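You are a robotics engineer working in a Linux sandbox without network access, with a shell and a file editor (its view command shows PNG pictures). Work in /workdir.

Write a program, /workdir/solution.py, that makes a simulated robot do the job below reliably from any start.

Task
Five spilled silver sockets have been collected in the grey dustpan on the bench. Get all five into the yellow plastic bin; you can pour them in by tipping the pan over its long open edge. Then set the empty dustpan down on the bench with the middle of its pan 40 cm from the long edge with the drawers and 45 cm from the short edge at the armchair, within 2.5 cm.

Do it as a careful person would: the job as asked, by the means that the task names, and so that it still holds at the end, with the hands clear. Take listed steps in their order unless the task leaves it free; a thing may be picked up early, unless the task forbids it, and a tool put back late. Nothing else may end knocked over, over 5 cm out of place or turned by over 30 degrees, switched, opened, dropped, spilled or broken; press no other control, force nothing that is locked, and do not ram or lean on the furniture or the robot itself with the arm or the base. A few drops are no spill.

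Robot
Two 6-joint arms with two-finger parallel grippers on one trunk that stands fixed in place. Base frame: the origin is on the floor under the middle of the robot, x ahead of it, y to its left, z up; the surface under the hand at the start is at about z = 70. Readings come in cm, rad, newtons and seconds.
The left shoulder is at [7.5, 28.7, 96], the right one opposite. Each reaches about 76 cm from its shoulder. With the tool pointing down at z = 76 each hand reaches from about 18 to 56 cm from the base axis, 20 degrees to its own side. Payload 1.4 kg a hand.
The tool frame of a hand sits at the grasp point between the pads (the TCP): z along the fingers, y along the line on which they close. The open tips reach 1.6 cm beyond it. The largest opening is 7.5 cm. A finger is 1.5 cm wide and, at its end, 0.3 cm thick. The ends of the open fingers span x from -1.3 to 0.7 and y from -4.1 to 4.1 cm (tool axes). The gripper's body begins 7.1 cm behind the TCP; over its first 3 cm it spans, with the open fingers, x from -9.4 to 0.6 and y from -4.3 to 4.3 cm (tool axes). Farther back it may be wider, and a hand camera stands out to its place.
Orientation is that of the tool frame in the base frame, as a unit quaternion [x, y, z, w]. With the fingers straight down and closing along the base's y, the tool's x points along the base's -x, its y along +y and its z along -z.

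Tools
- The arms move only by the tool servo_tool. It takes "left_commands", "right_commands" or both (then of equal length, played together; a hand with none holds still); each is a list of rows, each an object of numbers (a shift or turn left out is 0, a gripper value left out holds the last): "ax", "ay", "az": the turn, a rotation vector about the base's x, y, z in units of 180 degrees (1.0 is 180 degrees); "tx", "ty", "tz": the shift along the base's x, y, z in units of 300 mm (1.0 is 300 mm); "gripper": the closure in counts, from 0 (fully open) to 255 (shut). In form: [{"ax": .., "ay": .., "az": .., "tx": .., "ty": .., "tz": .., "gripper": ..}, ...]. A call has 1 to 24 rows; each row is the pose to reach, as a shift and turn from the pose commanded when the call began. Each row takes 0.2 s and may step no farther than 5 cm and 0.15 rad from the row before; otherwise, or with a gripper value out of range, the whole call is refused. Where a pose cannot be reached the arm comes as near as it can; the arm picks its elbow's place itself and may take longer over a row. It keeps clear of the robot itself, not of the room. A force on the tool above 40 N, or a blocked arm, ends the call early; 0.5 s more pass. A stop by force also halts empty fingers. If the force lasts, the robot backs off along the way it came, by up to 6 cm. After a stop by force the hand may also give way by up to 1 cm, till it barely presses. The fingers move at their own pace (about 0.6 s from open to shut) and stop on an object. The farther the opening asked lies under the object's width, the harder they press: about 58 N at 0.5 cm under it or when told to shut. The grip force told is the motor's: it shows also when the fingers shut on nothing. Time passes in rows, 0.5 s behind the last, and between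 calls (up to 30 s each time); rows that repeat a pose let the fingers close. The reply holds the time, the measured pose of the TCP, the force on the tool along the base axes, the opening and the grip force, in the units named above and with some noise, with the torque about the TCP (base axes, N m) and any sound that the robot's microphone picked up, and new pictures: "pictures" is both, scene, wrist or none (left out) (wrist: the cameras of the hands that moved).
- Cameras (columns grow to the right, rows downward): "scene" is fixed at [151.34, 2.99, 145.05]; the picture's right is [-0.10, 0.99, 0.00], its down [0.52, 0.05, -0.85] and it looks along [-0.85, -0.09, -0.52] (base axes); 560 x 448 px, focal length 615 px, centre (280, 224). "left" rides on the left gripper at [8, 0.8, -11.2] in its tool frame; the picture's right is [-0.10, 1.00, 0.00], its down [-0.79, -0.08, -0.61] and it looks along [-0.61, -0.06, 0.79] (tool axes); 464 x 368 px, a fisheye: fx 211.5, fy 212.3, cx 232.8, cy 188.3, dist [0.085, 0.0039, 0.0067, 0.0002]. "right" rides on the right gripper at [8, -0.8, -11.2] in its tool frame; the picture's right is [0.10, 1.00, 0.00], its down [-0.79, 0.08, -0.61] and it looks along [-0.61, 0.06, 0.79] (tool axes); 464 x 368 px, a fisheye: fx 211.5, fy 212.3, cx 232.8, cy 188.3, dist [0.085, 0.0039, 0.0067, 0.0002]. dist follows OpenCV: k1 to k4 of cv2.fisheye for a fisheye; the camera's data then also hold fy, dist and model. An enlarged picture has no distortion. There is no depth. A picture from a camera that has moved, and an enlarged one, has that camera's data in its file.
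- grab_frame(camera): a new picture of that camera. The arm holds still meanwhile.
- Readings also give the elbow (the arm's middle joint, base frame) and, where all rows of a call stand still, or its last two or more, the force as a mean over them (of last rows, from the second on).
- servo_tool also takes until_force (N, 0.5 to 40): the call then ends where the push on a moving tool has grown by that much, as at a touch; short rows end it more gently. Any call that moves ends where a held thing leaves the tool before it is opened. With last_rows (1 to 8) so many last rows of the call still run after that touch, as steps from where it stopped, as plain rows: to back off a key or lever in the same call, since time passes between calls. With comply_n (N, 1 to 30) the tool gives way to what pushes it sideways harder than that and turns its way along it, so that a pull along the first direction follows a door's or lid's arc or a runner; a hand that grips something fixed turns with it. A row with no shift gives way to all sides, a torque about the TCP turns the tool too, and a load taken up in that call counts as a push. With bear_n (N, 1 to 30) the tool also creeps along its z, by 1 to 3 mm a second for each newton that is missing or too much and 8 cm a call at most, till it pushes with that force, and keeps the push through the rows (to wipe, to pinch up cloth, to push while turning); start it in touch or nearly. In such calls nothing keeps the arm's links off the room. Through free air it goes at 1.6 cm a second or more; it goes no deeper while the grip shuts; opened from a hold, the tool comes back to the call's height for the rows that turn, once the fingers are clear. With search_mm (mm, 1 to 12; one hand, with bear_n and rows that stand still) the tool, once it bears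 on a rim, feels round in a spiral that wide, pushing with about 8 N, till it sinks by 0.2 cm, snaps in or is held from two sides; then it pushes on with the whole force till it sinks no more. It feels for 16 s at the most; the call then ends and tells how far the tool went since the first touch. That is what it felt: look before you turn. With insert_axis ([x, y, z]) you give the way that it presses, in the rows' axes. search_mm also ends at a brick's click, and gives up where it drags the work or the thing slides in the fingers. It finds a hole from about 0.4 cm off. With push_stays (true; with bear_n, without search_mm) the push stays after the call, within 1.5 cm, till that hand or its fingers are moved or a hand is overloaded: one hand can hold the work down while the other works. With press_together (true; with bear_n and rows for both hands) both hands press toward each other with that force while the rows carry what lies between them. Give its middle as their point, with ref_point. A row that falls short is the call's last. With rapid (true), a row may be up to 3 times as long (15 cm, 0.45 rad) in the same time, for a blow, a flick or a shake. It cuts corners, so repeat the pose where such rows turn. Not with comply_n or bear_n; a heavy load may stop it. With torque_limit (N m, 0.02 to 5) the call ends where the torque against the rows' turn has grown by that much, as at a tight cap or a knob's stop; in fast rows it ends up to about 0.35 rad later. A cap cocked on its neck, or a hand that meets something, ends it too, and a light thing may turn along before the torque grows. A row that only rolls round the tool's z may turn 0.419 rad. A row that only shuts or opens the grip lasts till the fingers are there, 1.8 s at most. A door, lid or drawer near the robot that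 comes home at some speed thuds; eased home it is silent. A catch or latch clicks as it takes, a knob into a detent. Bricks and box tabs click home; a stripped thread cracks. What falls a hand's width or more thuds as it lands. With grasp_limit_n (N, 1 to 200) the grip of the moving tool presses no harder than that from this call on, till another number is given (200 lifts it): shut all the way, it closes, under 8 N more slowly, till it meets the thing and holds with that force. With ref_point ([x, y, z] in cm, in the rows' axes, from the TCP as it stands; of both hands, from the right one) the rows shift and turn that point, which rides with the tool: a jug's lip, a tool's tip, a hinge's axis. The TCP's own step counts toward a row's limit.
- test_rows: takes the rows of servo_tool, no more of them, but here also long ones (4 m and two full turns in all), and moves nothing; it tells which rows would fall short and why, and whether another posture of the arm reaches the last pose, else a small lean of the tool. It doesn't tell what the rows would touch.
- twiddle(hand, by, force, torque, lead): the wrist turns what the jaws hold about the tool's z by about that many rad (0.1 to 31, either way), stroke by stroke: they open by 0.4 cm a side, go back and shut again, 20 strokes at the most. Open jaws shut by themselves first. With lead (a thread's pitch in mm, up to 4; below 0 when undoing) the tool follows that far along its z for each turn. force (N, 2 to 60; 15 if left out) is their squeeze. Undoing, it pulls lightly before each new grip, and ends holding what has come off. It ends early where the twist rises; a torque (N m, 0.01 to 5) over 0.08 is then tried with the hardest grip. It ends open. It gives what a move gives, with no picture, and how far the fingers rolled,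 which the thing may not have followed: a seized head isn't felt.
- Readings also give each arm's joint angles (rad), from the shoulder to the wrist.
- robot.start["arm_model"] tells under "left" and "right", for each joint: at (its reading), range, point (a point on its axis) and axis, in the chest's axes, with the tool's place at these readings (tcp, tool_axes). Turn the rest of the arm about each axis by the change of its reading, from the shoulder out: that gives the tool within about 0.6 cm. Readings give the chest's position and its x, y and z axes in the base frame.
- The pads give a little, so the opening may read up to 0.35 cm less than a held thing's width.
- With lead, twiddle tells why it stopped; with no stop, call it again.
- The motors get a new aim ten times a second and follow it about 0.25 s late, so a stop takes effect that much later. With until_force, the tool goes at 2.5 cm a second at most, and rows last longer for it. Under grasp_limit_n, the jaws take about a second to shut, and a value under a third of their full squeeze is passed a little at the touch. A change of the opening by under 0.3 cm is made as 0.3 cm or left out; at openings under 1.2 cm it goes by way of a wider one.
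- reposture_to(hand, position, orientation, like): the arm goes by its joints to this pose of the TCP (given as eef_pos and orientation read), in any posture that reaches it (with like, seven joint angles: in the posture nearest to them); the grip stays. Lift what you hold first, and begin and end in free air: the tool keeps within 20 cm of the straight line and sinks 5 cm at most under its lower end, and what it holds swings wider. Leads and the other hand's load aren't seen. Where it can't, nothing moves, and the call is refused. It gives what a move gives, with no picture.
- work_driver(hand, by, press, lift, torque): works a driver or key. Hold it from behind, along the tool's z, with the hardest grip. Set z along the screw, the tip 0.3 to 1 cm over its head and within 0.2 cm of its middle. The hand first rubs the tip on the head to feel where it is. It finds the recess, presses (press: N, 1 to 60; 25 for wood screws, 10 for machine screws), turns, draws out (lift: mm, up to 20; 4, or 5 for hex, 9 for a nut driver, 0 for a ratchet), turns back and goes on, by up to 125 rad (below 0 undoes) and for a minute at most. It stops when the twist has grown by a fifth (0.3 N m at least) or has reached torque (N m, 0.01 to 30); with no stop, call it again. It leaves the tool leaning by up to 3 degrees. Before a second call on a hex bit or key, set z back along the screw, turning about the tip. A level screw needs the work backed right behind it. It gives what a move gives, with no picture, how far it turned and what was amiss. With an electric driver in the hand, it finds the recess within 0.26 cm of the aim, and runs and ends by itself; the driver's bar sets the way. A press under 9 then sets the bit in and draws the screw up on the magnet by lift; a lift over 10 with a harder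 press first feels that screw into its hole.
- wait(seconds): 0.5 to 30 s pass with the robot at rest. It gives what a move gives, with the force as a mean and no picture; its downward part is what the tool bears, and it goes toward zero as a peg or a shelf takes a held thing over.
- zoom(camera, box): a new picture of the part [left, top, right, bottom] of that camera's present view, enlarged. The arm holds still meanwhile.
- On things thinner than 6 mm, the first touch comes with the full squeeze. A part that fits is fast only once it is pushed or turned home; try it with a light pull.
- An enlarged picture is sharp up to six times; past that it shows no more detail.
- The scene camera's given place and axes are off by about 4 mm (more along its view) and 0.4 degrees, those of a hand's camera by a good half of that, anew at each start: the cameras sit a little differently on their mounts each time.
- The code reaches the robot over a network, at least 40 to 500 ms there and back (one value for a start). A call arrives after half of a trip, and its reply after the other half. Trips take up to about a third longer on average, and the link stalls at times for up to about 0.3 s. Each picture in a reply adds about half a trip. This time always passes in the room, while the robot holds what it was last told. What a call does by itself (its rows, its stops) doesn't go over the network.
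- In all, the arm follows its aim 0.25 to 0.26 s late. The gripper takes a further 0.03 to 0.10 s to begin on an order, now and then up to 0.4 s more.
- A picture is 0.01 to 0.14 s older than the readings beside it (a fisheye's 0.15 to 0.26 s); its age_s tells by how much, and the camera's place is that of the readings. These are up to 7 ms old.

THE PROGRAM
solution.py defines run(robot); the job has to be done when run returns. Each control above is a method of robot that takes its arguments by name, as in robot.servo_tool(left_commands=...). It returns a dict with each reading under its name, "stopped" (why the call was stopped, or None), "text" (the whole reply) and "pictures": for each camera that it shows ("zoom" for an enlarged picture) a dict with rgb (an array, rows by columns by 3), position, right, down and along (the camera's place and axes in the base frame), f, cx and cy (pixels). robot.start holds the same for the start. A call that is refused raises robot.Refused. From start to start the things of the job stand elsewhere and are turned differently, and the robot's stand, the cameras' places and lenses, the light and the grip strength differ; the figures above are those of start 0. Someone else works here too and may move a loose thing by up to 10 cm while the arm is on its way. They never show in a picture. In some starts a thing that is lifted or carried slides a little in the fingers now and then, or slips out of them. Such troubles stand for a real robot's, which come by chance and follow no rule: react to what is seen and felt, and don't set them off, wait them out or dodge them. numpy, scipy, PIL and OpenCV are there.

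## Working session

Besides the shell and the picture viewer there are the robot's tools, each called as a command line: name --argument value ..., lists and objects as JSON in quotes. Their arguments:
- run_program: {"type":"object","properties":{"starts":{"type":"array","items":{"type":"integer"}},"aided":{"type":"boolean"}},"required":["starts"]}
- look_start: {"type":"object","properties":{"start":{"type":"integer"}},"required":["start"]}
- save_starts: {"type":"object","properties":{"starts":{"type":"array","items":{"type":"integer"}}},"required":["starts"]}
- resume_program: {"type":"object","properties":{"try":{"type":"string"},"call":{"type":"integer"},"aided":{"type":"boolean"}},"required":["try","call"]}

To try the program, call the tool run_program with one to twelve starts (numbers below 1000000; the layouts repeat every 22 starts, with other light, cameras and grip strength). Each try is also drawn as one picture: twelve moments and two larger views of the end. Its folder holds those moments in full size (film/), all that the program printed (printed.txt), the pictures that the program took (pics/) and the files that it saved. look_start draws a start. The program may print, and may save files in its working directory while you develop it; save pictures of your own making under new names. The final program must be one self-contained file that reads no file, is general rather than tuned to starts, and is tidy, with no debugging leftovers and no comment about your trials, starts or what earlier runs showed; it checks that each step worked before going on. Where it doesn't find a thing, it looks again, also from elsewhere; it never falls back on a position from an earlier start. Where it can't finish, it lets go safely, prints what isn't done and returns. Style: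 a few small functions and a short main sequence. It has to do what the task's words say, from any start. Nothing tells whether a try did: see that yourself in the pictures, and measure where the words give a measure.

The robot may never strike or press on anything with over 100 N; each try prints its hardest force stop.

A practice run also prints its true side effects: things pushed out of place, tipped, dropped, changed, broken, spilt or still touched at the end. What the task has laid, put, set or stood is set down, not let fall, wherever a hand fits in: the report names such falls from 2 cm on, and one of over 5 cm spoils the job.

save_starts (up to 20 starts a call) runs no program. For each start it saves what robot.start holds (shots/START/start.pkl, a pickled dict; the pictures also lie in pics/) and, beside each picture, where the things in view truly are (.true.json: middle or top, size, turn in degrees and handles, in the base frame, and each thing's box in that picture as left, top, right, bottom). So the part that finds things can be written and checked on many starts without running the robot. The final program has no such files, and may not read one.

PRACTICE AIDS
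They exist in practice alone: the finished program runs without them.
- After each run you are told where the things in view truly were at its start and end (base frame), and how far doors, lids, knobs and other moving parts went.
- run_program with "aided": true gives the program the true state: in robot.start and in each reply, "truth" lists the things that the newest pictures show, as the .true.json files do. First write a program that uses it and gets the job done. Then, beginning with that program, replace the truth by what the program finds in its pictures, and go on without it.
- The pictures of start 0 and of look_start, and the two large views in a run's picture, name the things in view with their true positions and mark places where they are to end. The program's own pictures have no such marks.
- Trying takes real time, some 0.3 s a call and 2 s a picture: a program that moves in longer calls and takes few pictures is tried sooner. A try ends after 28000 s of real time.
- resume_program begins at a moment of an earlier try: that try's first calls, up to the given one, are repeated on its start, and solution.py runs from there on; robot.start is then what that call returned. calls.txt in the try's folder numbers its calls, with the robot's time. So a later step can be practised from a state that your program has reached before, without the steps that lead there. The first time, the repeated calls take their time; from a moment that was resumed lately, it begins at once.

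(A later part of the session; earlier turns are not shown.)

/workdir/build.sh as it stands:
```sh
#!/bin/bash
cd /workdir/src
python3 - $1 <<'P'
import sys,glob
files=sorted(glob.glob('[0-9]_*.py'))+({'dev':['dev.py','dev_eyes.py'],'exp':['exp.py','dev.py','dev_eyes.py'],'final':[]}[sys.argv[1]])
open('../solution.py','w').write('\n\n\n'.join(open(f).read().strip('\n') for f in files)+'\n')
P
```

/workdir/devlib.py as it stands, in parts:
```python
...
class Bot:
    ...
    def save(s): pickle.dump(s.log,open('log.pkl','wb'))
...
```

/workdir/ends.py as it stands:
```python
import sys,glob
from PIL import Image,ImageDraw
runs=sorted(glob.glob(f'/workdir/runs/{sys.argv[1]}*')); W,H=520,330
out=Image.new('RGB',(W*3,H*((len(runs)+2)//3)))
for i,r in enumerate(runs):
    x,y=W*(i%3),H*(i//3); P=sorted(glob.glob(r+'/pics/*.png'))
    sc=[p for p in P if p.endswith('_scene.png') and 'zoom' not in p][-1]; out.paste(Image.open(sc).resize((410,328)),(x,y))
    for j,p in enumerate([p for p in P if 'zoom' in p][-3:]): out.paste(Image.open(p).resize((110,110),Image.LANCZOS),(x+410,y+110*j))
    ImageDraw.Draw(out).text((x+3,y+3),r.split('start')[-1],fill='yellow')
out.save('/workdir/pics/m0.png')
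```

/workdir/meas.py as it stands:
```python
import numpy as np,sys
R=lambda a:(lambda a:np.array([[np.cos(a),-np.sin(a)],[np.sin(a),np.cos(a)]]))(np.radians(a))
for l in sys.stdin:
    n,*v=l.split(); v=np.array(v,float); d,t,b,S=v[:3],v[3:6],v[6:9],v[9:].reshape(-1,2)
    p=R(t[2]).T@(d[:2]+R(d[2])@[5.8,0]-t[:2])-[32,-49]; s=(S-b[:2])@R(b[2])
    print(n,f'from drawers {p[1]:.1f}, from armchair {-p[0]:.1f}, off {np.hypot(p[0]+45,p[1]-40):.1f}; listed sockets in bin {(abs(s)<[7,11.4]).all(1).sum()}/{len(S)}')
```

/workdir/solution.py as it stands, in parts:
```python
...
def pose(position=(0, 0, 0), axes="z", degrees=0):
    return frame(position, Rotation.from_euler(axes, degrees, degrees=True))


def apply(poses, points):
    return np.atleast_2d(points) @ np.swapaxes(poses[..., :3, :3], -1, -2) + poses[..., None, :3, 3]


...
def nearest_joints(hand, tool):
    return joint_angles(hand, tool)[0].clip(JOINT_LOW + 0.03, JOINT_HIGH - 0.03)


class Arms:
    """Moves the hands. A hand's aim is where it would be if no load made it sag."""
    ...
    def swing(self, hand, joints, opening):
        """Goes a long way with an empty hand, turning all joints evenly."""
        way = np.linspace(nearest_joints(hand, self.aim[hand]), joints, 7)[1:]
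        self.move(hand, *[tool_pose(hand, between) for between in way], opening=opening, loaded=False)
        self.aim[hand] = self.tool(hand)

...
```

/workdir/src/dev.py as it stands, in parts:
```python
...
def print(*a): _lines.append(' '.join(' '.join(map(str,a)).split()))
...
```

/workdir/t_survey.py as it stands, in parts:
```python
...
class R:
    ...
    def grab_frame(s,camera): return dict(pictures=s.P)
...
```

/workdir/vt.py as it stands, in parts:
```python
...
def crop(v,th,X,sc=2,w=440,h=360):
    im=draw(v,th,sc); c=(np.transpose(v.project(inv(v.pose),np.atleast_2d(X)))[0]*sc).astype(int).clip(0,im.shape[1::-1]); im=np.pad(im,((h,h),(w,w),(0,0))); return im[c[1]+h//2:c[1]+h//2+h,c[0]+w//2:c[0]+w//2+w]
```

View /workdir/pics/m0.png

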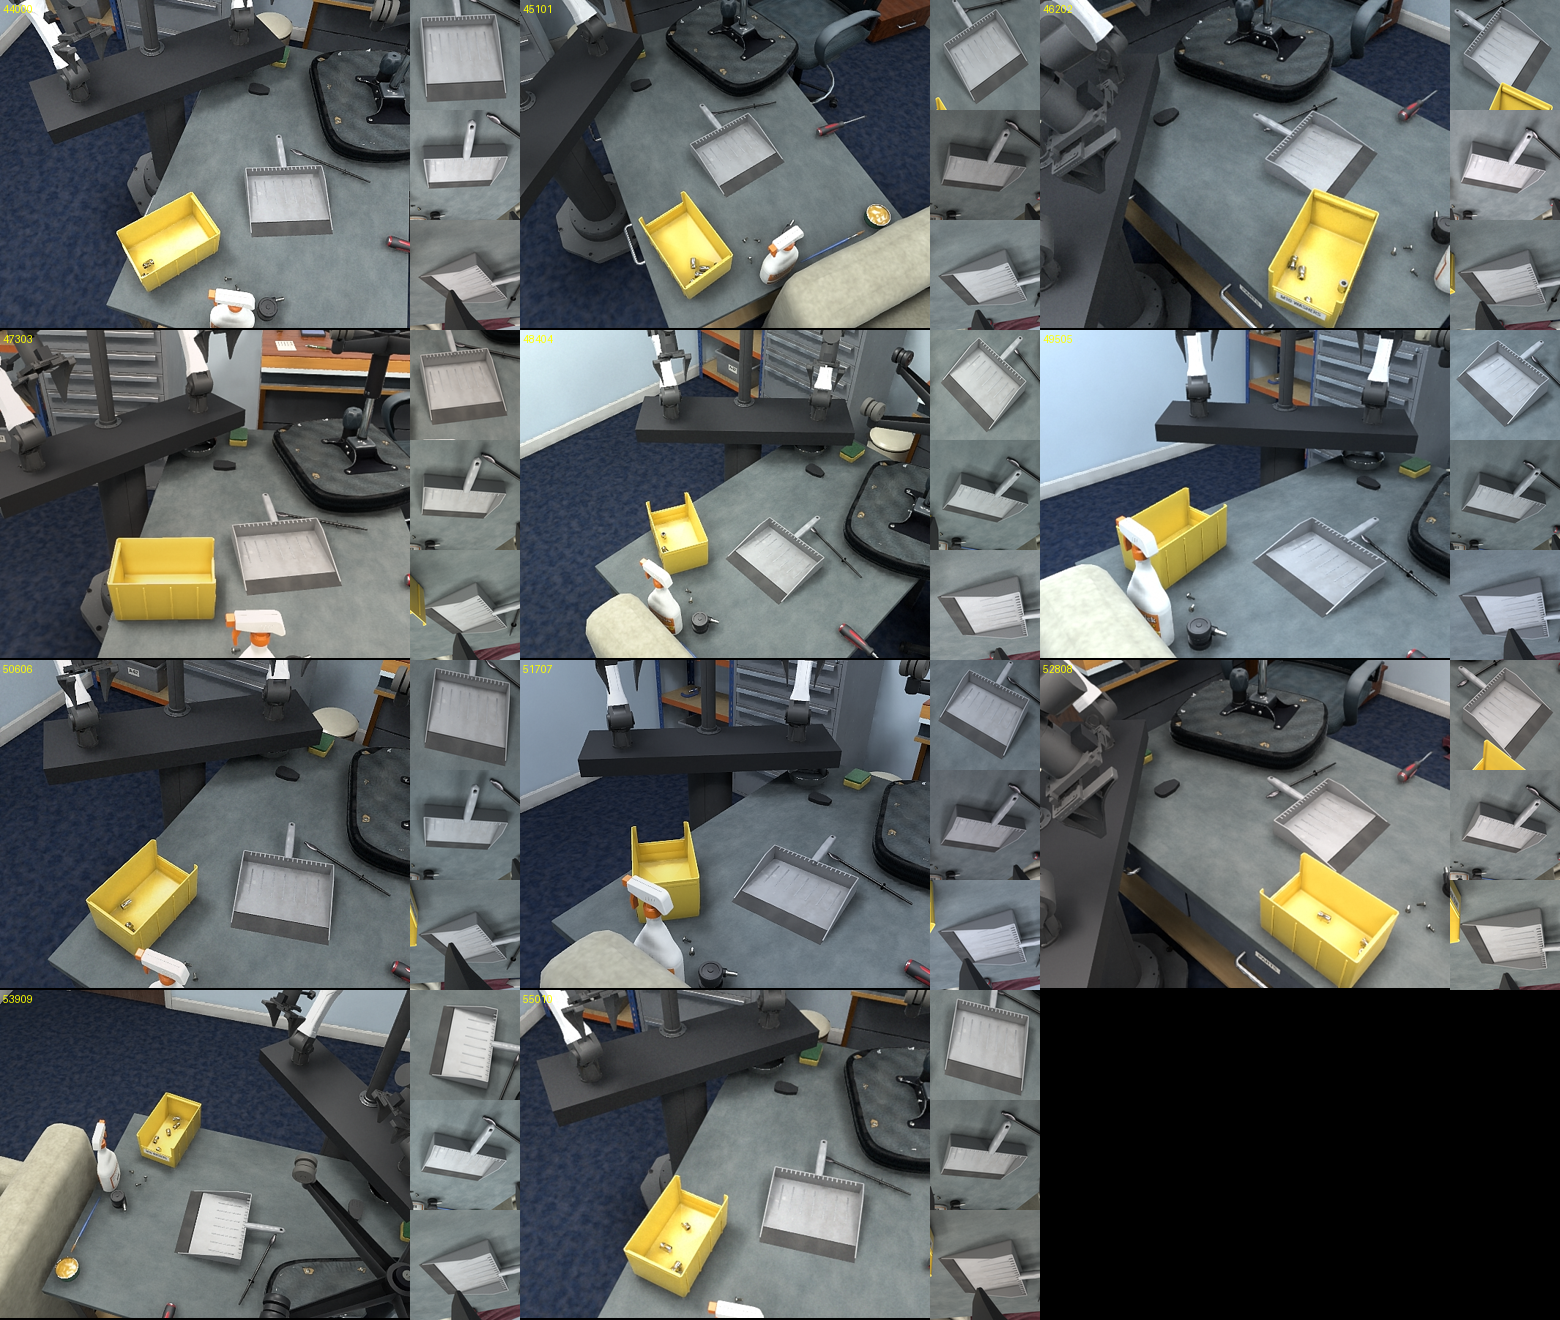

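run_program --starts '[56111,57212,58313,59414,60515,61616,62717,63818,64919,66020,67121]'

```text
start 56111: the program ran to its end; ended at 146 s after 108 calls; force stops 0; side effects: none; picture: runs/033_start56111/film.png
truly, at the start (base frame, cm): 19 mm socket middle [46.7, 7.1, 71.8], turned -45.0 degrees; parts bin middle [60.6, -13.3, 76.2], turned -40.0 degrees; 17 mm socket middle [52.3, 7.1, 71.8], turned -45.0 degrees; 13 mm socket middle [46.7, 12.8, 71.7], turned -45.0 degrees; 10 mm socket middle [46.7, 1.4, 71.8], turned -45.0 degrees; 8 mm socket middle [41.0, 7.1, 71.7], turned -45.0 degrees; dustpan middle [44.0, 9.8, 73.2], turned -45.0 degrees; repair bench top top [86.3, 11.3, 70.0], turned -45.0 degrees; lever paddle middle [25.5, 32.6, 70.7], turned -45.0 degrees; steel parts dish middle [10.6, 31.8, 72.1], turned -45.0 degrees; worn castor middle [61.2, 36.6, 122.9], turned -45.0 degrees; worn castor wheel middle [61.4, 36.4, 124.5], turned to -0.0 degrees (shut 0.0, open 360.0); tool drawer middle [25.0, 27.0, 59.1], slid to 0.0 (shut 0.0, open 33.0)
truly, at the end (base frame, cm): parts bin middle [60.7, -13.4, 76.2], turned -40.0 degrees; 17 mm socket middle [69.7, -10.4, 71.4], turned -128.0 degrees; 13 mm socket middle [55.4, -18.2, 71.3], turned 82.0 degrees; 10 mm socket middle [64.2, -13.4, 71.8], turned -69.0 degrees; dustpan middle [66.1, 17.0, 73.2], turned -32.0 degrees; repair bench top top [86.3, 11.3, 70.0], turned -45.0 degrees; castor middle [31.9, 51.8, 122.9], turned -45.0 degrees; third castor wheel middle [32.2, 51.6, 124.5], turned to -0.0 degrees (shut 0.0, open 360.0); lever paddle middle [25.5, 32.6, 70.7], turned -45.0 degrees; steel parts dish middle [10.6, 31.8, 72.1], turned -45.0 degrees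; worn castor middle [61.2, 36.6, 122.9], turned -45.0 degrees; worn castor wheel middle [61.4, 36.4, 124.5], turned to -0.0 degrees (shut 0.0, open 360.0); sponge middle [14.1, 49.5, 71.6]
truly, parts that move: worn castor wheel turns from 0 (shut) to 360 (open) degrees: -0 at the start, -0 to -0 on the way, -0 at the end; tool drawer slides from 0 (shut) to 330 (open) mm: 0 at the start, 0 to 0 on the way, 0 at the end; third castor wheel turns from 0 (shut) to 360 (open) degrees: -0 at the start, -0 to -0 on the way, -0 at the end; parts drawer slides from 0 (shut) to 330 (open) mm: 0 at the start, 0 to 0 on the way, 0 at the end; gas lift socket turns from 0 (shut) to 12 (open) degrees: -0 at the start, -0 to -0 on the way, -0 at the end
The dustpan is emptied over the bin.
The dustpan is at the asked place.

start 57212: the program ran to its end; ended at 104 s after 73 calls; force stops 0; side effects: none; picture: runs/033_start57212/film.png
truly, at the start (base frame, cm): 19 mm socket middle [39.6, 7.1, 71.8], turned -45.0 degrees; parts bin middle [57.9, -24.1, 76.2], turned 49.0 degrees; 17 mm socket middle [45.2, 7.1, 71.8], turned -45.0 degrees; 13 mm socket middle [39.6, 12.7, 71.7], turned -45.0 degrees; 10 mm socket middle [39.6, 1.4, 71.8], turned -45.0 degrees; 8 mm socket middle [33.9, 7.1, 71.7], turned -45.0 degrees; dustpan middle [36.9, 9.7, 73.2], turned -45.0 degrees; repair bench top top [79.2, 11.3, 70.0], turned -45.0 degrees; lever paddle middle [18.5, 32.6, 70.7], turned -45.0 degrees; worn castor middle [54.1, 36.6, 122.9], turned -45.0 degrees; worn castor wheel middle [54.3, 36.4, 124.5], turned to -0.0 degrees (shut 0.0, open 360.0); steel parts dish middle [3.5, 31.8, 72.1], turned -45.0 degrees
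truly, at the end (base frame, cm): parts bin middle [57.9, -24.2, 76.2], turned 49.0 degrees; 17 mm socket middle [61.6, -33.2, 71.4], turned -62.0 degrees; 13 mm socket middle [67.2, -28.8, 71.8], turned 57.0 degrees; dustpan middle [58.9, 17.1, 73.2], turned -26.0 degrees; repair bench top top [79.2, 11.3, 70.0], turned -45.0 degrees; worn castor middle [54.1, 36.6, 122.9], turned -45.0 degrees; worn castor wheel middle [54.3, 36.4, 124.5], turned to -0.0 degrees (shut 0.0, open 360.0); lever paddle middle [18.5, 32.6, 70.7], turned -45.0 degrees; steel parts dish middle [3.5, 31.8, 72.1], turned -45.0 degrees
truly, parts that move: worn castor wheel turns from 0 (shut) to 360 (open) degrees: -0 at the start, -0 to -0 on the way, -0 at the end; tool drawer slides from 0 (shut) to 330 (open) mm: 0 at the start, 0 to 0 on the way, 0 at the end; parts drawer slides from 0 (shut) to 330 (open) mm: 0 at the start, 0 to 0 on the way, 0 at the end; third castor wheel turns from 0 (shut) to 360 (open) degrees: -0 at the start, -0 to -0 on the way, -0 at the end; spray bottle trigger turns from 0 (shut) to 20 (open) degrees: -0 at the start, -0 to -0 on the way, -0 at the end
The dustpan is emptied over the bin.
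The dustpan is at the asked place.

start 58313: the program ran to its end; ended at 136 s after 108 calls; force stops 0; side effects: none; picture: runs/033_start58313/film.png
truly, at the start (base frame, cm): 19 mm socket middle [46.7, 0.0, 71.8], turned -45.0 degrees; parts bin middle [66.1, -30.0, 76.2], turned 128.0 degrees; 17 mm socket middle [52.3, 0.0, 71.8], turned -45.0 degrees; 13 mm socket middle [46.7, 5.7, 71.7], turned -45.0 degrees; 10 mm socket middle [46.7, -5.6, 71.8], turned -45.0 degrees; 8 mm socket middle [41.0, 0.0, 71.7], turned -45.0 degrees; dustpan middle [44.0, 2.7, 73.2], turned -45.0 degrees; repair bench top top [86.3, 4.3, 70.0], turned -45.0 degrees; lever paddle middle [25.6, 25.6, 70.7], turned -45.0 degrees; steel parts dish middle [10.6, 24.8, 72.1], turned -45.0 degrees; tool drawer middle [25.0, 19.9, 59.1], slid to 0.0 (shut 0.0, open 33.0)
truly, at the end (base frame, cm): 19 mm socket middle [60.5, -27.7, 71.5], turned 92.0 degrees; parts bin middle [66.2, -30.1, 76.2], turned 128.0 degrees; 10 mm socket middle [69.2, -25.0, 71.2], turned 63.0 degrees; dustpan middle [66.9, 10.6, 73.2], turned -45.0 degrees; repair bench top top [86.3, 4.3, 70.0], turned -45.0 degrees; castor middle [32.0, 44.8, 122.9], turned -45.0 degrees; third castor wheel middle [32.2, 44.5, 124.5], turned to -0.0 degrees (shut 0.0, open 360.0); lever paddle middle [25.6, 25.6, 70.7], turned -45.0 degrees; steel parts dish middle [10.6, 24.8, 72.1], turned -45.0 degrees; worn castor middle [61.2, 29.6, 122.9], turned -45.0 degrees; worn castor wheel middle [61.4, 29.3, 124.5], turned to -0.0 degrees (shut 0.0, open 360.0); sponge middle [14.1, 42.4, 71.6]
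truly, parts that move: tool drawer slides from 0 (shut) to 330 (open) mm: 0 at the start, 0 to 0 on the way, 0 at the end; worn castor wheel turns from 0 (shut) to 360 (open) degrees: -0 at the start, -0 to -0 on the way, -0 at the end; third castor wheel turns from 0 (shut) to 360 (open) degrees: -0 at the start, -0 to -0 on the way, -0 at the end; parts drawer slides from 0 (shut) to 330 (open) mm: 0 at the start, 0 to 0 on the way, 0 at the end; spray bottle trigger turns from 0 (shut) to 20 (open) degrees: -0 at the start, -0 to -0 on the way, -0 at the end; gas lift socket turns from 0 (shut) to 12 (open) degrees: -0 at the start, -0 to -0 on the way, -0 at the end
The dustpan is emptied over the bin.
The dustpan is at the asked place.

start 59414: the program ran to its end; ended at 184 s after 108 calls; force stops 0; side effects: none; picture: runs/033_start59414/film.png
truly, at the start (base frame, cm): 19 mm socket middle [46.7, 7.1, 71.8], turned -45.0 degrees; parts bin middle [59.7, -17.2, 76.2], turned -62.0 degrees; 17 mm socket middle [52.3, 7.1, 71.8], turned -45.0 degrees; 13 mm socket middle [46.7, 12.8, 71.7], turned -45.0 degrees; 10 mm socket middle [46.7, 1.4, 71.8], turned -45.0 degrees; 8 mm socket middle [41.0, 7.1, 71.7], turned -45.0 degrees; dustpan middle [44.0, 9.8, 73.2], turned -45.0 degrees; repair bench top top [86.3, 11.3, 70.0], turned -45.0 degrees; lever paddle middle [25.5, 32.6, 70.7], turned -45.0 degrees; steel parts dish middle [10.6, 31.8, 72.1], turned -45.0 degrees; tool drawer middle [25.0, 27.0, 59.1], slid to 0.0 (shut 0.0, open 33.0); worn castor middle [61.2, 36.6, 122.9], turned -45.0 degrees; worn castor wheel middle [61.4, 36.4, 124.5], turned to -0.0 degrees (shut 0.0, open 360.0)
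truly, at the end (base frame, cm): parts bin middle [59.7, -17.3, 76.2], turned -62.0 degrees; 17 mm socket middle [61.6, -17.9, 71.4], turned 22.0 degrees; 13 mm socket middle [58.1, -23.4, 71.2], turned 3.0 degrees; 10 mm socket middle [61.0, -22.7, 71.2], turned -35.0 degrees; 8 mm socket middle [65.1, -15.6, 71.2], turned -61.0 degrees; dustpan middle [67.8, 18.6, 73.2], turned -51.0 degrees; repair bench top top [86.3, 11.3, 70.0], turned -45.0 degrees; castor middle [31.9, 51.8, 122.9], turned -45.0 degrees; third castor wheel middle [32.2, 51.6, 124.5], turned to -0.0 degrees (shut 0.0, open 360.0); lever paddle middle [25.5, 32.6, 70.7], turned -45.0 degrees; steel parts dish middle [10.6, 31.8, 72.1], turned -45.0 degrees; worn castor middle [61.2, 36.6, 122.9], turned -45.0 degrees; worn castor wheel middle [61.4, 36.4, 124.5], turned to -0.0 degrees (shut 0.0, open 360.0)
truly, parts that move: tool drawer slides from 0 (shut) to 330 (open) mm: 0 at the start, 0 to 0 on the way, 0 at the end; worn castor wheel turns from 0 (shut) to 360 (open) degrees: -0 at the start, -0 to -0 on the way, -0 at the end; third castor wheel turns from 0 (shut) to 360 (open) degrees: -0 at the start, -0 to -0 on the way, -0 at the end; parts drawer slides from 0 (shut) to 330 (open) mm: 0 at the start, 0 to 0 on the way, 0 at the end
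The dustpan is emptied over the bin.
The dustpan is at the asked place.

start 60515: the program ran to its end; ended at 160 s after 108 calls; force stops 0; side effects: none; picture: runs/033_start60515/film.png
truly, at the start (base frame, cm): 19 mm socket middle [43.1, 3.6, 71.8], turned -45.0 degrees; parts bin middle [59.5, -22.3, 76.2], turned -63.0 degrees; 17 mm socket middle [48.8, 3.6, 71.8], turned -45.0 degrees; 13 mm socket middle [43.1, 9.2, 71.7], turned -45.0 degrees; 10 mm socket middle [43.1, -2.1, 71.8], turned -45.0 degrees; 8 mm socket middle [37.5, 3.6, 71.7], turned -45.0 degrees; dustpan middle [40.5, 6.2, 73.2], turned -45.0 degrees; repair bench top top [82.7, 7.8, 70.0], turned -45.0 degrees; lever paddle middle [22.0, 29.1, 70.7], turned -45.0 degrees; steel parts dish middle [7.1, 28.3, 72.1], turned -45.0 degrees; tool drawer middle [21.4, 23.4, 59.1], slid to 0.0 (shut 0.0, open 33.0)
truly, at the end (base frame, cm): 19 mm socket middle [58.4, -29.2, 71.5], turned -65.0 degrees; parts bin middle [59.6, -22.4, 76.2], turned -63.0 degrees; 17 mm socket middle [65.5, -21.6, 71.4], turned 150.0 degrees; 13 mm socket middle [70.2, -22.0, 71.3], turned -161.0 degrees; 10 mm socket middle [69.0, -18.2, 71.8], turned -120.0 degrees; 8 mm socket middle [60.3, -27.9, 71.3], turned 19.0 degrees; dustpan middle [62.8, 14.7, 73.2], turned -39.0 degrees; repair bench top top [82.7, 7.8, 70.0], turned -45.0 degrees; third castor wheel middle [28.7, 48.0, 124.5], turned to -0.0 degrees (shut 0.0, open 360.0); lever paddle middle [22.0, 29.1, 70.7], turned -45.0 degrees; worn castor wheel middle [57.9, 32.9, 124.5], turned to -0.0 degrees (shut 0.0, open 360.0); steel parts dish middle [7.1, 28.3, 72.1], turned -45.0 degrees
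truly, parts that move: tool drawer slides from 0 (shut) to 330 (open) mm: 0 at the start, 0 to 0 on the way, 0 at the end; third castor wheel turns from 0 (shut) to 360 (open) degrees: -0 at the start, -0 to -0 on the way, -0 at the end; worn castor wheel turns from 0 (shut) to 360 (open) degrees: -0 at the start, -0 to -0 on the way, -0 at the end; parts drawer slides from 0 (shut) to 330 (open) mm: 0 at the start, 0 to 0 on the way, 0 at the end; spray bottle trigger turns from 0 (shut) to 20 (open) degrees: -0 at the start, -0 to -0 on the way, -0 at the end; spare castor wheel turns from 0 (shut) to 360 (open) degrees: -0 at the start, -0 to -0 on the way, -0 at the end
The dustpan is emptied over the bin.
The dustpan is at the asked place.

start 61616: the program ran to its end; ended at 136 s after 73 calls; force stops 0; side effects: none; picture: runs/033_start61616/film.png
truly, at the start (base frame, cm): 19 mm socket middle [39.6, 7.1, 71.8], turned -45.0 degrees; parts bin middle [58.4, -19.2, 76.2], turned 29.0 degrees; 17 mm socket middle [45.2, 7.1, 71.8], turned -45.0 degrees; 13 mm socket middle [39.6, 12.7, 71.7], turned -45.0 degrees; 10 mm socket middle [39.6, 1.4, 71.8], turned -45.0 degrees; 8 mm socket middle [33.9, 7.1, 71.7], turned -45.0 degrees; dustpan middle [36.9, 9.7, 73.2], turned -45.0 degrees; repair bench top top [79.2, 11.3, 70.0], turned -45.0 degrees; lever paddle middle [18.5, 32.6, 70.7], turned -45.0 degrees; worn castor wheel middle [54.3, 36.4, 124.5], turned to -0.0 degrees (shut 0.0, open 360.0); tool drawer middle [17.9, 26.9, 59.1], slid to 0.0 (shut 0.0, open 33.0)
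truly, at the end (base frame, cm): 19 mm socket middle [65.2, -20.7, 71.5], turned 58.0 degrees; parts bin middle [58.5, -19.3, 76.2], turned 29.0 degrees; 13 mm socket middle [63.9, -26.8, 71.2], turned 25.0 degrees; 10 mm socket middle [57.1, -20.6, 71.2], turned 94.0 degrees; 8 mm socket middle [65.5, -24.3, 71.2], turned 5.0 degrees; dustpan middle [58.2, 17.8, 73.2], turned -30.0 degrees; repair bench top top [79.2, 11.3, 70.0], turned -45.0 degrees; worn castor middle [54.1, 36.6, 122.9], turned -45.0 degrees; worn castor wheel middle [54.3, 36.4, 124.5], turned to -0.0 degrees (shut 0.0, open 360.0); lever paddle middle [18.5, 32.6, 70.7], turned -45.0 degrees
truly, parts that move: worn castor wheel turns from 0 (shut) to 360 (open) degrees: -0 at the start, -0 to -0 on the way, -0 at the end; tool drawer slides from 0 (shut) to 330 (open) mm: 0 at the start, 0 to 0 on the way, 0 at the end; parts drawer slides from 0 (shut) to 330 (open) mm: 0 at the start, 0 to 0 on the way, 0 at the end; third castor wheel turns from 0 (shut) to 360 (open) degrees: -0 at the start, -0 to -0 on the way, -0 at the end; spray bottle trigger turns from 0 (shut) to 20 (open) degrees: -0 at the start, -0 to -0 on the way, -0 at the end
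The dustpan is emptied over the bin.
The dustpan is at the asked place.

start 62717: the program ran to its end; ended at 165 s after 121 calls; force stops 0; side effects: none; picture: runs/033_start62717/film.png
truly, at the start (base frame, cm): 19 mm socket middle [46.7, 7.1, 71.8], turned -45.0 degrees; parts bin middle [62.5, -18.8, 76.2], turned 125.0 degrees; 17 mm socket middle [52.3, 7.1, 71.8], turned -45.0 degrees; 13 mm socket middle [46.7, 12.7, 71.7], turned -45.0 degrees; 10 mm socket middle [46.7, 1.4, 71.8], turned -45.0 degrees; 8 mm socket middle [41.0, 7.1, 71.7], turned -45.0 degrees; dustpan middle [44.0, 9.7, 73.2], turned -45.0 degrees; repair bench top top [86.3, 11.3, 70.0], turned -45.0 degrees; lever paddle middle [25.6, 32.6, 70.7], turned -45.0 degrees; steel parts dish middle [10.6, 31.8, 72.1], turned -45.0 degrees
truly, at the end (base frame, cm): parts bin middle [62.6, -19.0, 76.2], turned 124.0 degrees; 17 mm socket middle [59.0, -16.1, 71.8], turned 115.0 degrees; 10 mm socket middle [71.0, -19.3, 71.2], turned -145.0 degrees; 8 mm socket middle [58.1, -18.3, 71.3], turned -77.0 degrees; dustpan middle [67.4, 18.6, 73.2], turned -45.0 degrees; repair bench top top [86.3, 11.3, 70.0], turned -45.0 degrees; third castor wheel middle [32.2, 51.6, 124.5], turned to -0.0 degrees (shut 0.0, open 360.0); lever paddle middle [25.6, 32.6, 70.7], turned -45.0 degrees; steel parts dish middle [10.6, 31.8, 72.1], turned -45.0 degrees; worn castor middle [61.2, 36.6, 122.9], turned -45.0 degrees; worn castor wheel middle [61.4, 36.4, 124.5], turned to -0.0 degrees (shut 0.0, open 360.0)
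truly, parts that move: worn castor wheel turns from 0 (shut) to 360 (open) degrees: -0 at the start, -0 to -0 on the way, -0 at the end; third castor wheel turns from 0 (shut) to 360 (open) degrees: -0 at the start, -0 to -0 on the way, -0 at the end; tool drawer slides from 0 (shut) to 330 (open) mm: 0 at the start, 0 to 0 on the way, 0 at the end; parts drawer slides from 0 (shut) to 330 (open) mm: 0 at the start, 0 to 0 on the way, 0 at the end; spray bottle trigger turns from 0 (shut) to 20 (open) degrees: -0 at the start, -0 to -0 on the way, -0 at the end; spare castor wheel turns from 0 (shut) to 360 (open) degrees: -0 at the start, -0 to -0 on the way, -0 at the end
Trouble: the dustpan or the bin is no longer seen where it was
The dustpan is emptied over the bin.
The dustpan is at the asked place.

start 63818: the program ran to its end; ended at 157 s after 108 calls; force stops 0; side effects: none; picture: runs/033_start63818/film.png
truly, at the start (base frame, cm): 19 mm socket middle [43.1, 3.5, 71.8], turned -45.0 degrees; parts bin middle [59.7, -25.5, 76.2], turned 50.0 degrees; 17 mm socket middle [48.8, 3.5, 71.8], turned -45.0 degrees; 13 mm socket middle [43.1, 9.2, 71.7], turned -45.0 degrees; 10 mm socket middle [43.1, -2.1, 71.8], turned -45.0 degrees; 8 mm socket middle [37.5, 3.5, 71.7], turned -45.0 degrees; dustpan middle [40.5, 6.2, 73.2], turned -45.0 degrees; repair bench top top [82.7, 7.8, 70.0], turned -45.0 degrees; lever paddle middle [22.0, 29.1, 70.7], turned -45.0 degrees; worn castor middle [57.6, 33.1, 122.9], turned -45.0 degrees; steel parts dish middle [7.1, 28.3, 72.1], turned -45.0 degrees; worn castor wheel middle [57.9, 32.8, 124.5], turned to -0.0 degrees (shut 0.0, open 360.0); tool drawer middle [21.4, 23.4, 59.1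], slid to 0.0 (shut 0.0, open 33.0)
truly, at the end (base frame, cm): 19 mm socket middle [62.7, -31.3, 71.5], turned 9.0 degrees; parts bin middle [59.8, -25.6, 76.2], turned 51.0 degrees; 17 mm socket middle [57.8, -29.8, 71.8], turned -78.0 degrees; 10 mm socket middle [65.1, -34.2, 71.2], turned -9.0 degrees; 8 mm socket middle [64.8, -23.8, 71.2], turned 129.0 degrees; dustpan middle [63.1, 14.7, 73.2], turned -40.0 degrees; repair bench top top [82.7, 7.8, 70.0], turned -45.0 degrees; castor middle [28.4, 48.3, 122.9], turned -45.0 degrees; third castor wheel middle [28.7, 48.0, 124.5], turned to -0.0 degrees (shut 0.0, open 360.0); worn castor middle [57.6, 33.1, 122.9], turned -45.0 degrees; worn castor wheel middle [57.9, 32.8, 124.5], turned to -0.0 degrees (shut 0.0, open 360.0); lever paddle middle [22.0, 29.1, 70.7], turned -45.0 degrees; steel parts dish middle [7.1, 28.3, 72.1], turned -45.0 degrees
truly, parts that move: worn castor wheel turns from 0 (shut) to 360 (open) degrees: -0 at the start, -0 to -0 on the way, -0 at the end; tool drawer slides from 0 (shut) to 330 (open) mm: 0 at the start, 0 to 0 on the way, 0 at the end; third castor wheel turns from 0 (shut) to 360 (open) degrees: -0 at the start, -0 to -0 on the way, -0 at the end; parts drawer slides from 0 (shut) to 330 (open) mm: 0 at the start, 0 to 0 on the way, 0 at the end; spray bottle trigger turns from 0 (shut) to 20 (open) degrees: -0 at the start, -0 to -0 on the way, -0 at the end; spare castor wheel turns from 0 (shut) to 360 (open) degrees: -0 at the start, -0 to -0 on the way, -0 at the end
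The dustpan is emptied over the bin.
The dustpan is at the asked place.

start 64919: the program ran to its end; ended at 101 s after 74 calls; force stops 0; side effects: none; picture: runs/033_start64919/film.png
truly, at the start (base frame, cm): 19 mm socket middle [48.0, 17.0, 71.8], turned -90.0 degrees; parts bin middle [42.0, -10.6, 76.2], turned 62.0 degrees; 17 mm socket middle [52.0, 13.0, 71.8], turned -90.0 degrees; 13 mm socket middle [52.0, 21.0, 71.7], turned -90.0 degrees; 10 mm socket middle [44.0, 13.0, 71.8], turned -90.0 degrees; 8 mm socket middle [44.0, 21.0, 71.7], turned -90.0 degrees; dustpan middle [48.0, 20.8, 73.2], turned -90.0 degrees; repair bench top top [79.0, -8.0, 70.0], turned -90.0 degrees; spray bottle trigger middle [59.4, -36.6, 92.5], turned to -0.0 degrees (shut 0.0, open 20.0); spray bottle middle [63.0, -36.0, 83.5], turned 10.0 degrees; spare plate screw middle [59.4, -24.2, 70.4], turned -70.0 degrees; spare plate screw middle [62.4, -25.8, 70.4], turned 40.0 degrees; spare castor wheel middle [71.2, -29.5, 72.4], turned to -0.0 degrees (shut 0.0, open 360.0); spare castor middle [72.4, -28.4, 72.4], turned -60.0 degrees; parts drawer middle [46.7, -7.0, 59.1], slid to 0.0 (shut 0.0, open 33.0); lever paddle middle [51.1, 50.0, 70.7], turned -90.0 degrees
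truly, at the end (base frame, cm): parts bin middle [42.0, -10.8, 76.2], turned 62.0 degrees; 17 mm socket middle [44.5, -12.6, 71.4], turned -109.0 degrees; 13 mm socket middle [48.6, -18.4, 71.2], turned 94.0 degrees; 8 mm socket middle [43.3, -16.8, 71.8], turned -18.0 degrees; dustpan middle [70.5, 10.8, 73.2], turned -90.0 degrees; repair bench top top [79.0, -8.0, 70.0], turned -90.0 degrees; spray bottle trigger middle [59.4, -36.6, 92.5], turned to -0.0 degrees (shut 0.0, open 20.0)
truly, parts that move: spray bottle trigger turns from 0 (shut) to 20 (open) degrees: -0 at the start, -0 to -0 on the way, -0 at the end; spare castor wheel turns from 0 (shut) to 360 (open) degrees: -0 at the start, -0 to -0 on the way, -0 at the end; parts drawer slides from 0 (shut) to 330 (open) mm: 0 at the start, 0 to 0 on the way, 0 at the end; tool drawer slides from 0 (shut) to 330 (open) mm: 0 at the start, 0 to 0 on the way, 0 at the end; worn castor wheel turns from 0 (shut) to 360 (open) degrees: -0 at the start, -0 to -0 on the way, -0 at the end
The dustpan is emptied over the bin.
The dustpan is at the asked place.

start 66020: the program ran to its end; ended at 132 s after 108 calls; force stops 0; side effects: none; picture: runs/033_start66020/film.png
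truly, at the start (base frame, cm): 19 mm socket middle [43.1, 3.6, 71.8], turned -45.0 degrees; parts bin middle [62.4, -20.2, 76.2], turned -153.0 degrees; 17 mm socket middle [48.8, 3.6, 71.8], turned -45.0 degrees; 13 mm socket middle [43.1, 9.2, 71.7], turned -45.0 degrees; 10 mm socket middle [43.1, -2.1, 71.8], turned -45.0 degrees; 8 mm socket middle [37.5, 3.6, 71.7], turned -45.0 degrees; dustpan middle [40.5, 6.2, 73.2], turned -45.0 degrees; repair bench top top [82.7, 7.8, 70.0], turned -45.0 degrees; lever paddle middle [22.0, 29.1, 70.7], turned -45.0 degrees; tool drawer middle [21.4, 23.4, 59.1], slid to 0.0 (shut 0.0, open 33.0)
truly, at the end (base frame, cm): 19 mm socket middle [68.4, -23.7, 71.5], turned 119.0 degrees; parts bin middle [62.5, -20.2, 76.2], turned -153.0 degrees; 13 mm socket middle [70.3, -25.5, 71.2], turned -100.0 degrees; dustpan middle [66.1, 16.1, 73.2], turned -71.0 degrees; repair bench top top [82.7, 7.8, 70.0], turned -45.0 degrees; third castor wheel middle [28.7, 48.0, 124.5], turned to -0.0 degrees (shut 0.0, open 360.0); lever paddle middle [22.0, 29.1, 70.7], turned -45.0 degrees; worn castor wheel middle [57.9, 32.9, 124.5], turned to -0.0 degrees (shut 0.0, open 360.0)
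truly, parts that move: tool drawer slides from 0 (shut) to 330 (open) mm: 0 at the start, 0 to 0 on the way, 0 at the end; worn castor wheel turns from 0 (shut) to 360 (open) degrees: -0 at the start, -0 to -0 on the way, -0 at the end; third castor wheel turns from 0 (shut) to 360 (open) degrees: -0 at the start, -0 to -0 on the way, -0 at the end; parts drawer slides from 0 (shut) to 330 (open) mm: 0 at the start, 0 to 0 on the way, 0 at the end; lever keeper screw turns from 0 (shut) to 1080 (open) degrees: 0 at the start, 0 to 0 on the way, 0 at the end
The dustpan is emptied over the bin.
The dustpan is at the asked place.

start 67121: the program ran to its end; ended at 144 s after 108 calls; force stops 0; side effects: none; picture: runs/033_start67121/film.png
truly, at the start (base frame, cm): 19 mm socket middle [43.1, 3.6, 71.8], turned -45.0 degrees; parts bin middle [61.7, -21.9, 76.2], turned 124.0 degrees; 17 mm socket middle [48.8, 3.6, 71.8], turned -45.0 degrees; 13 mm socket middle [43.1, 9.2, 71.7], turned -45.0 degrees; 10 mm socket middle [43.1, -2.1, 71.8], turned -45.0 degrees; 8 mm socket middle [37.5, 3.6, 71.7], turned -45.0 degrees; dustpan middle [40.5, 6.2, 73.2], turned -45.0 degrees; repair bench top top [82.7, 7.8, 70.0], turned -45.0 degrees; lever paddle middle [22.0, 29.1, 70.7], turned -45.0 degrees; castor middle [28.4, 48.3, 122.9], turned -45.0 degrees; third castor wheel middle [28.7, 48.0, 124.5], turned to -0.0 degrees (shut 0.0, open 360.0); worn castor middle [57.6, 33.1, 122.9], turned -45.0 degrees; worn castor wheel middle [57.9, 32.9, 124.5], turned to -0.0 degrees (shut 0.0, open 360.0); tool drawer middle [21.4, 23.4, 59.1], slid to 0.0 (shut 0.0, open 33.0)
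truly, at the end (base frame, cm): parts bin middle [61.8, -22.0, 76.2], turned 124.0 degrees; 13 mm socket middle [63.3, -20.1, 71.2], turned -153.0 degrees; 10 mm socket middle [69.1, -20.4, 71.2], turned -4.0 degrees; dustpan middle [63.2, 15.4, 73.2], turned -46.0 degrees; repair bench top top [82.7, 7.8, 70.0], turned -45.0 degrees; castor middle [28.4, 48.3, 122.9], turned -45.0 degrees; third castor wheel middle [28.7, 48.0, 124.5], turned to -0.0 degrees (shut 0.0, open 360.0); worn castor middle [57.6, 33.1, 122.9], turned -45.0 degrees; worn castor wheel middle [57.9, 32.9, 124.5], turned to -0.0 degrees (shut 0.0, open 360.0); lever paddle middle [22.0, 29.1, 70.7], turned -45.0 degrees
truly, parts that move: third castor wheel turns from 0 (shut) to 360 (open) degrees: -0 at the start, -0 to -0 on the way, -0 at the end; worn castor wheel turns from 0 (shut) to 360 (open) degrees: -0 at the start, -0 to -0 on the way, -0 at the end; tool drawer slides from 0 (shut) to 330 (open) mm: 0 at the start, 0 to 0 on the way, 0 at the end; parts drawer slides from 0 (shut) to 330 (open) mm: 0 at the start, 0 to 0 on the way, 0 at the end; spray bottle trigger turns from 0 (shut) to 20 (open) degrees: -0 at the start, -0 to -0 on the way, -0 at the end
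The dustpan is emptied over the bin.
The dustpan is at the asked place.
```

```bash
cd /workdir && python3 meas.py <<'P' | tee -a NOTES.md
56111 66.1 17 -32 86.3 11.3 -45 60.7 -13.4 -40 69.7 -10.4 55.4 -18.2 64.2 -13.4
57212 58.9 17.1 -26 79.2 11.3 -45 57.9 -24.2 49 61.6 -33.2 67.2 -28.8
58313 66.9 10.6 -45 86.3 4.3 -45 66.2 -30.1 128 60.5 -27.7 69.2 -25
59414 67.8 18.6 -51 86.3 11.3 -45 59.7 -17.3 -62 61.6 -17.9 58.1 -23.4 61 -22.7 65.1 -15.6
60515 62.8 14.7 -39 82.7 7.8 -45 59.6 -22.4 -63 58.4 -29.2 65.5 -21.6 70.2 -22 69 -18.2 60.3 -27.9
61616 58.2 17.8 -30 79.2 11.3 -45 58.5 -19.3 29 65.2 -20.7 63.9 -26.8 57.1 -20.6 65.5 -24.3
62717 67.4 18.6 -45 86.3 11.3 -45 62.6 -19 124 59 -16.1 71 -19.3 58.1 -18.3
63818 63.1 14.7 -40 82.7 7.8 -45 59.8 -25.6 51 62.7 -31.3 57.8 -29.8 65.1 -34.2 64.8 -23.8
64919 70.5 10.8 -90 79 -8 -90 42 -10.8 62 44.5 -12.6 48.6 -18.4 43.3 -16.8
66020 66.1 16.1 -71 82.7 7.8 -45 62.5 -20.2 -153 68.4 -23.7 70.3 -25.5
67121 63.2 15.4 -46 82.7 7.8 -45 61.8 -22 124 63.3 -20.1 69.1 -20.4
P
python3 ends.py 033; python3 - <<'P'
from PIL import Image,ImageDraw
import glob
o=Image.new('RGB',(4*336,2*269))
for j,s in enumerate(('032_start47303','033_start62717')):
    P=[p for p in sorted(glob.glob(f'/workdir/runs/{s}/pics/*scene.png')) if int(p[-13:-10])>=70][:4]
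    for i,p in enumerate(P): o.paste(Image.open(p).crop((140,110,476,379)),(336*i,269*j)); ImageDraw.Draw(o).text((336*i+3,269*j+3),f'{s} {p[-13:-10]}',fill='yellow')
o.save('/workdir/pics/m1.png')
P
for s in 032_start47303 033_start62717; do awk '{printf "%s",substr($4,1,1)}' runs/$s/calls.txt; echo; done
```

```text
56111 from drawers 40.1, from armchair 44.7, off 0.3; listed sockets in bin 3/3
57212 from drawers 40.6, from armchair 45.0, off 0.6; listed sockets in bin 2/2
58313 from drawers 39.7, from armchair 44.4, off 0.7; listed sockets in bin 2/2
59414 from drawers 40.5, from armchair 44.5, off 0.7; listed sockets in bin 4/4
60515 from drawers 40.4, from armchair 45.2, off 0.5; listed sockets in bin 5/5
61616 from drawers 40.2, from armchair 45.8, off 0.9; listed sockets in bin 4/4
62717 from drawers 40.8, from armchair 44.7, off 0.8; listed sockets in bin 3/3
63818 from drawers 40.5, from armchair 45.0, off 0.5; listed sockets in bin 4/4
64919 from drawers 40.5, from armchair 45.0, off 0.5; listed sockets in bin 3/3
66020 from drawers 40.6, from armchair 44.4, off 0.8; listed sockets in bin 2/2
67121 from drawers 40.5, from armchair 45.4, off 0.6; listed sockets in bin 2/2
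ssgggssgggsgggsggssggsggsggsggsggsggsggsggsggsggsggsggsggsggsggssssgggzzzssgggsgggssgggzzzssgggsgggsggssggsggsggsggssssgggzzz
ssgggssgggsgggsggssggsggsggsggsggsggsggsggsggsggsggsggsggsggsggssssgggzzzssgggssgggzzzssgggsgggsggssggsggsggsggssssgggzzz
```

View /workdir/pics/m0.png

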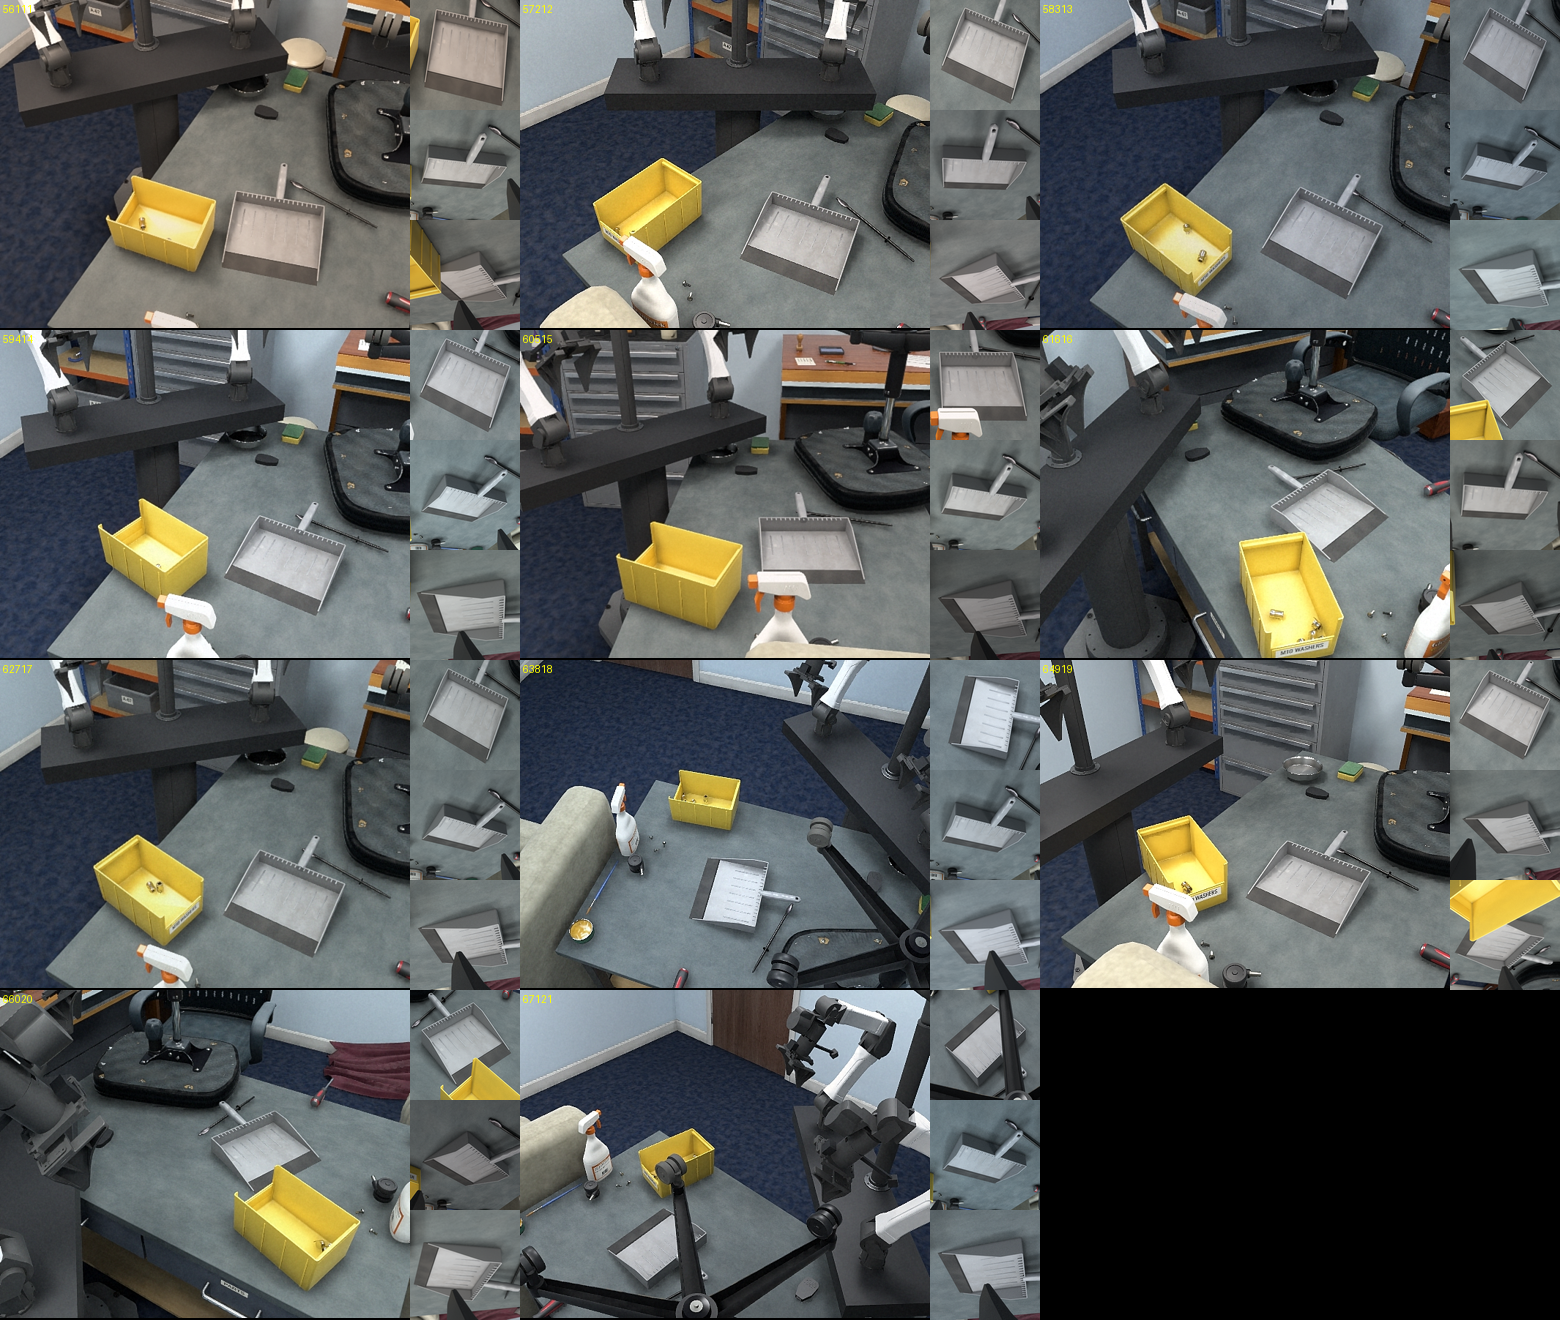

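View /workdir/pics/m1.png

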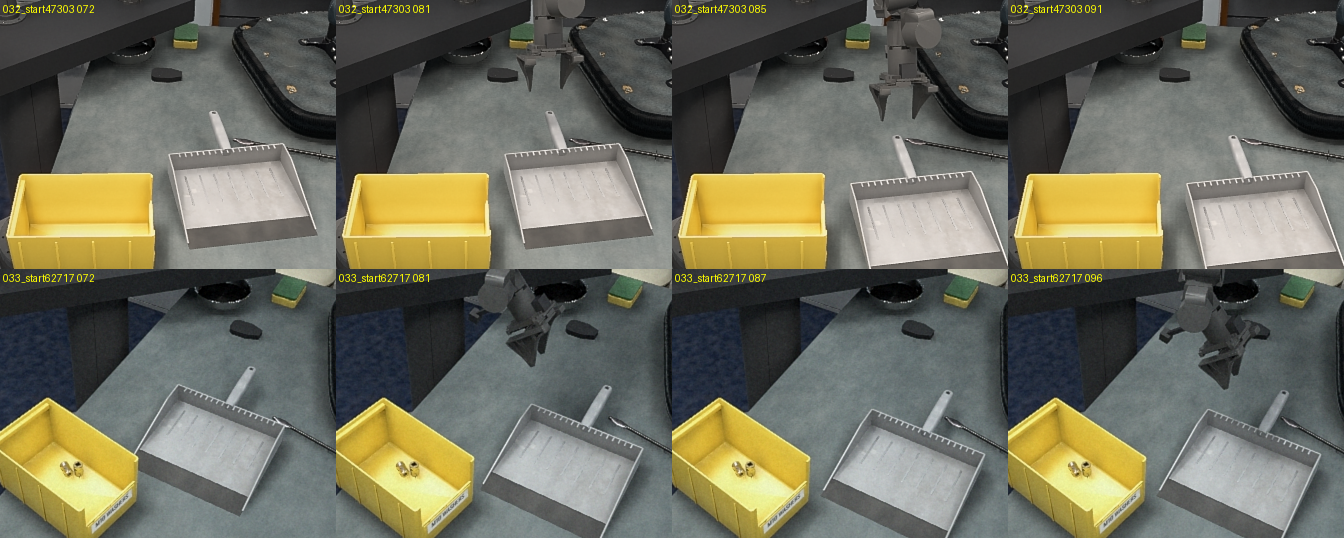

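```bash
cd /workdir && cat > src/res.txt <<'P'
def run(robot):
    T={}
    def see(r): T.update({t['name']:t for t in r.get('truth') or []})
    see(robot.grab_frame(camera='scene')); robot.start=robot.wait(seconds=.5); arms=Arms(robot); B=T['parts bin']; b=B['centre']
    yaw=np.degrees(np.arctan2(b[1]+30,b[0]-6))
    for off in ([-3,0,0],[3,5,0],[3,-5,0]):
        t=pose([b[0],b[1],106],'ZY',[yaw,160])@pose(off); arms.swing('right',nearest_joints('right',t),7.5); see(robot.grab_frame(camera='right'))
        S=[t['centre'] for n,t in T.items() if 'mm socket' in n]
        if len(S)==5: break
    S=apply(inv(pose([*b[:2],70],'z',B['yaw'])),S); print('SEEN',len(S),'IN BIN',(np.abs(S)<[7,11.4,5]).all(1).sum())
P
for f in src/[0-4]_*.py src/res.txt; do cat $f; echo; done > solution.py
```

```text
(no output)
```

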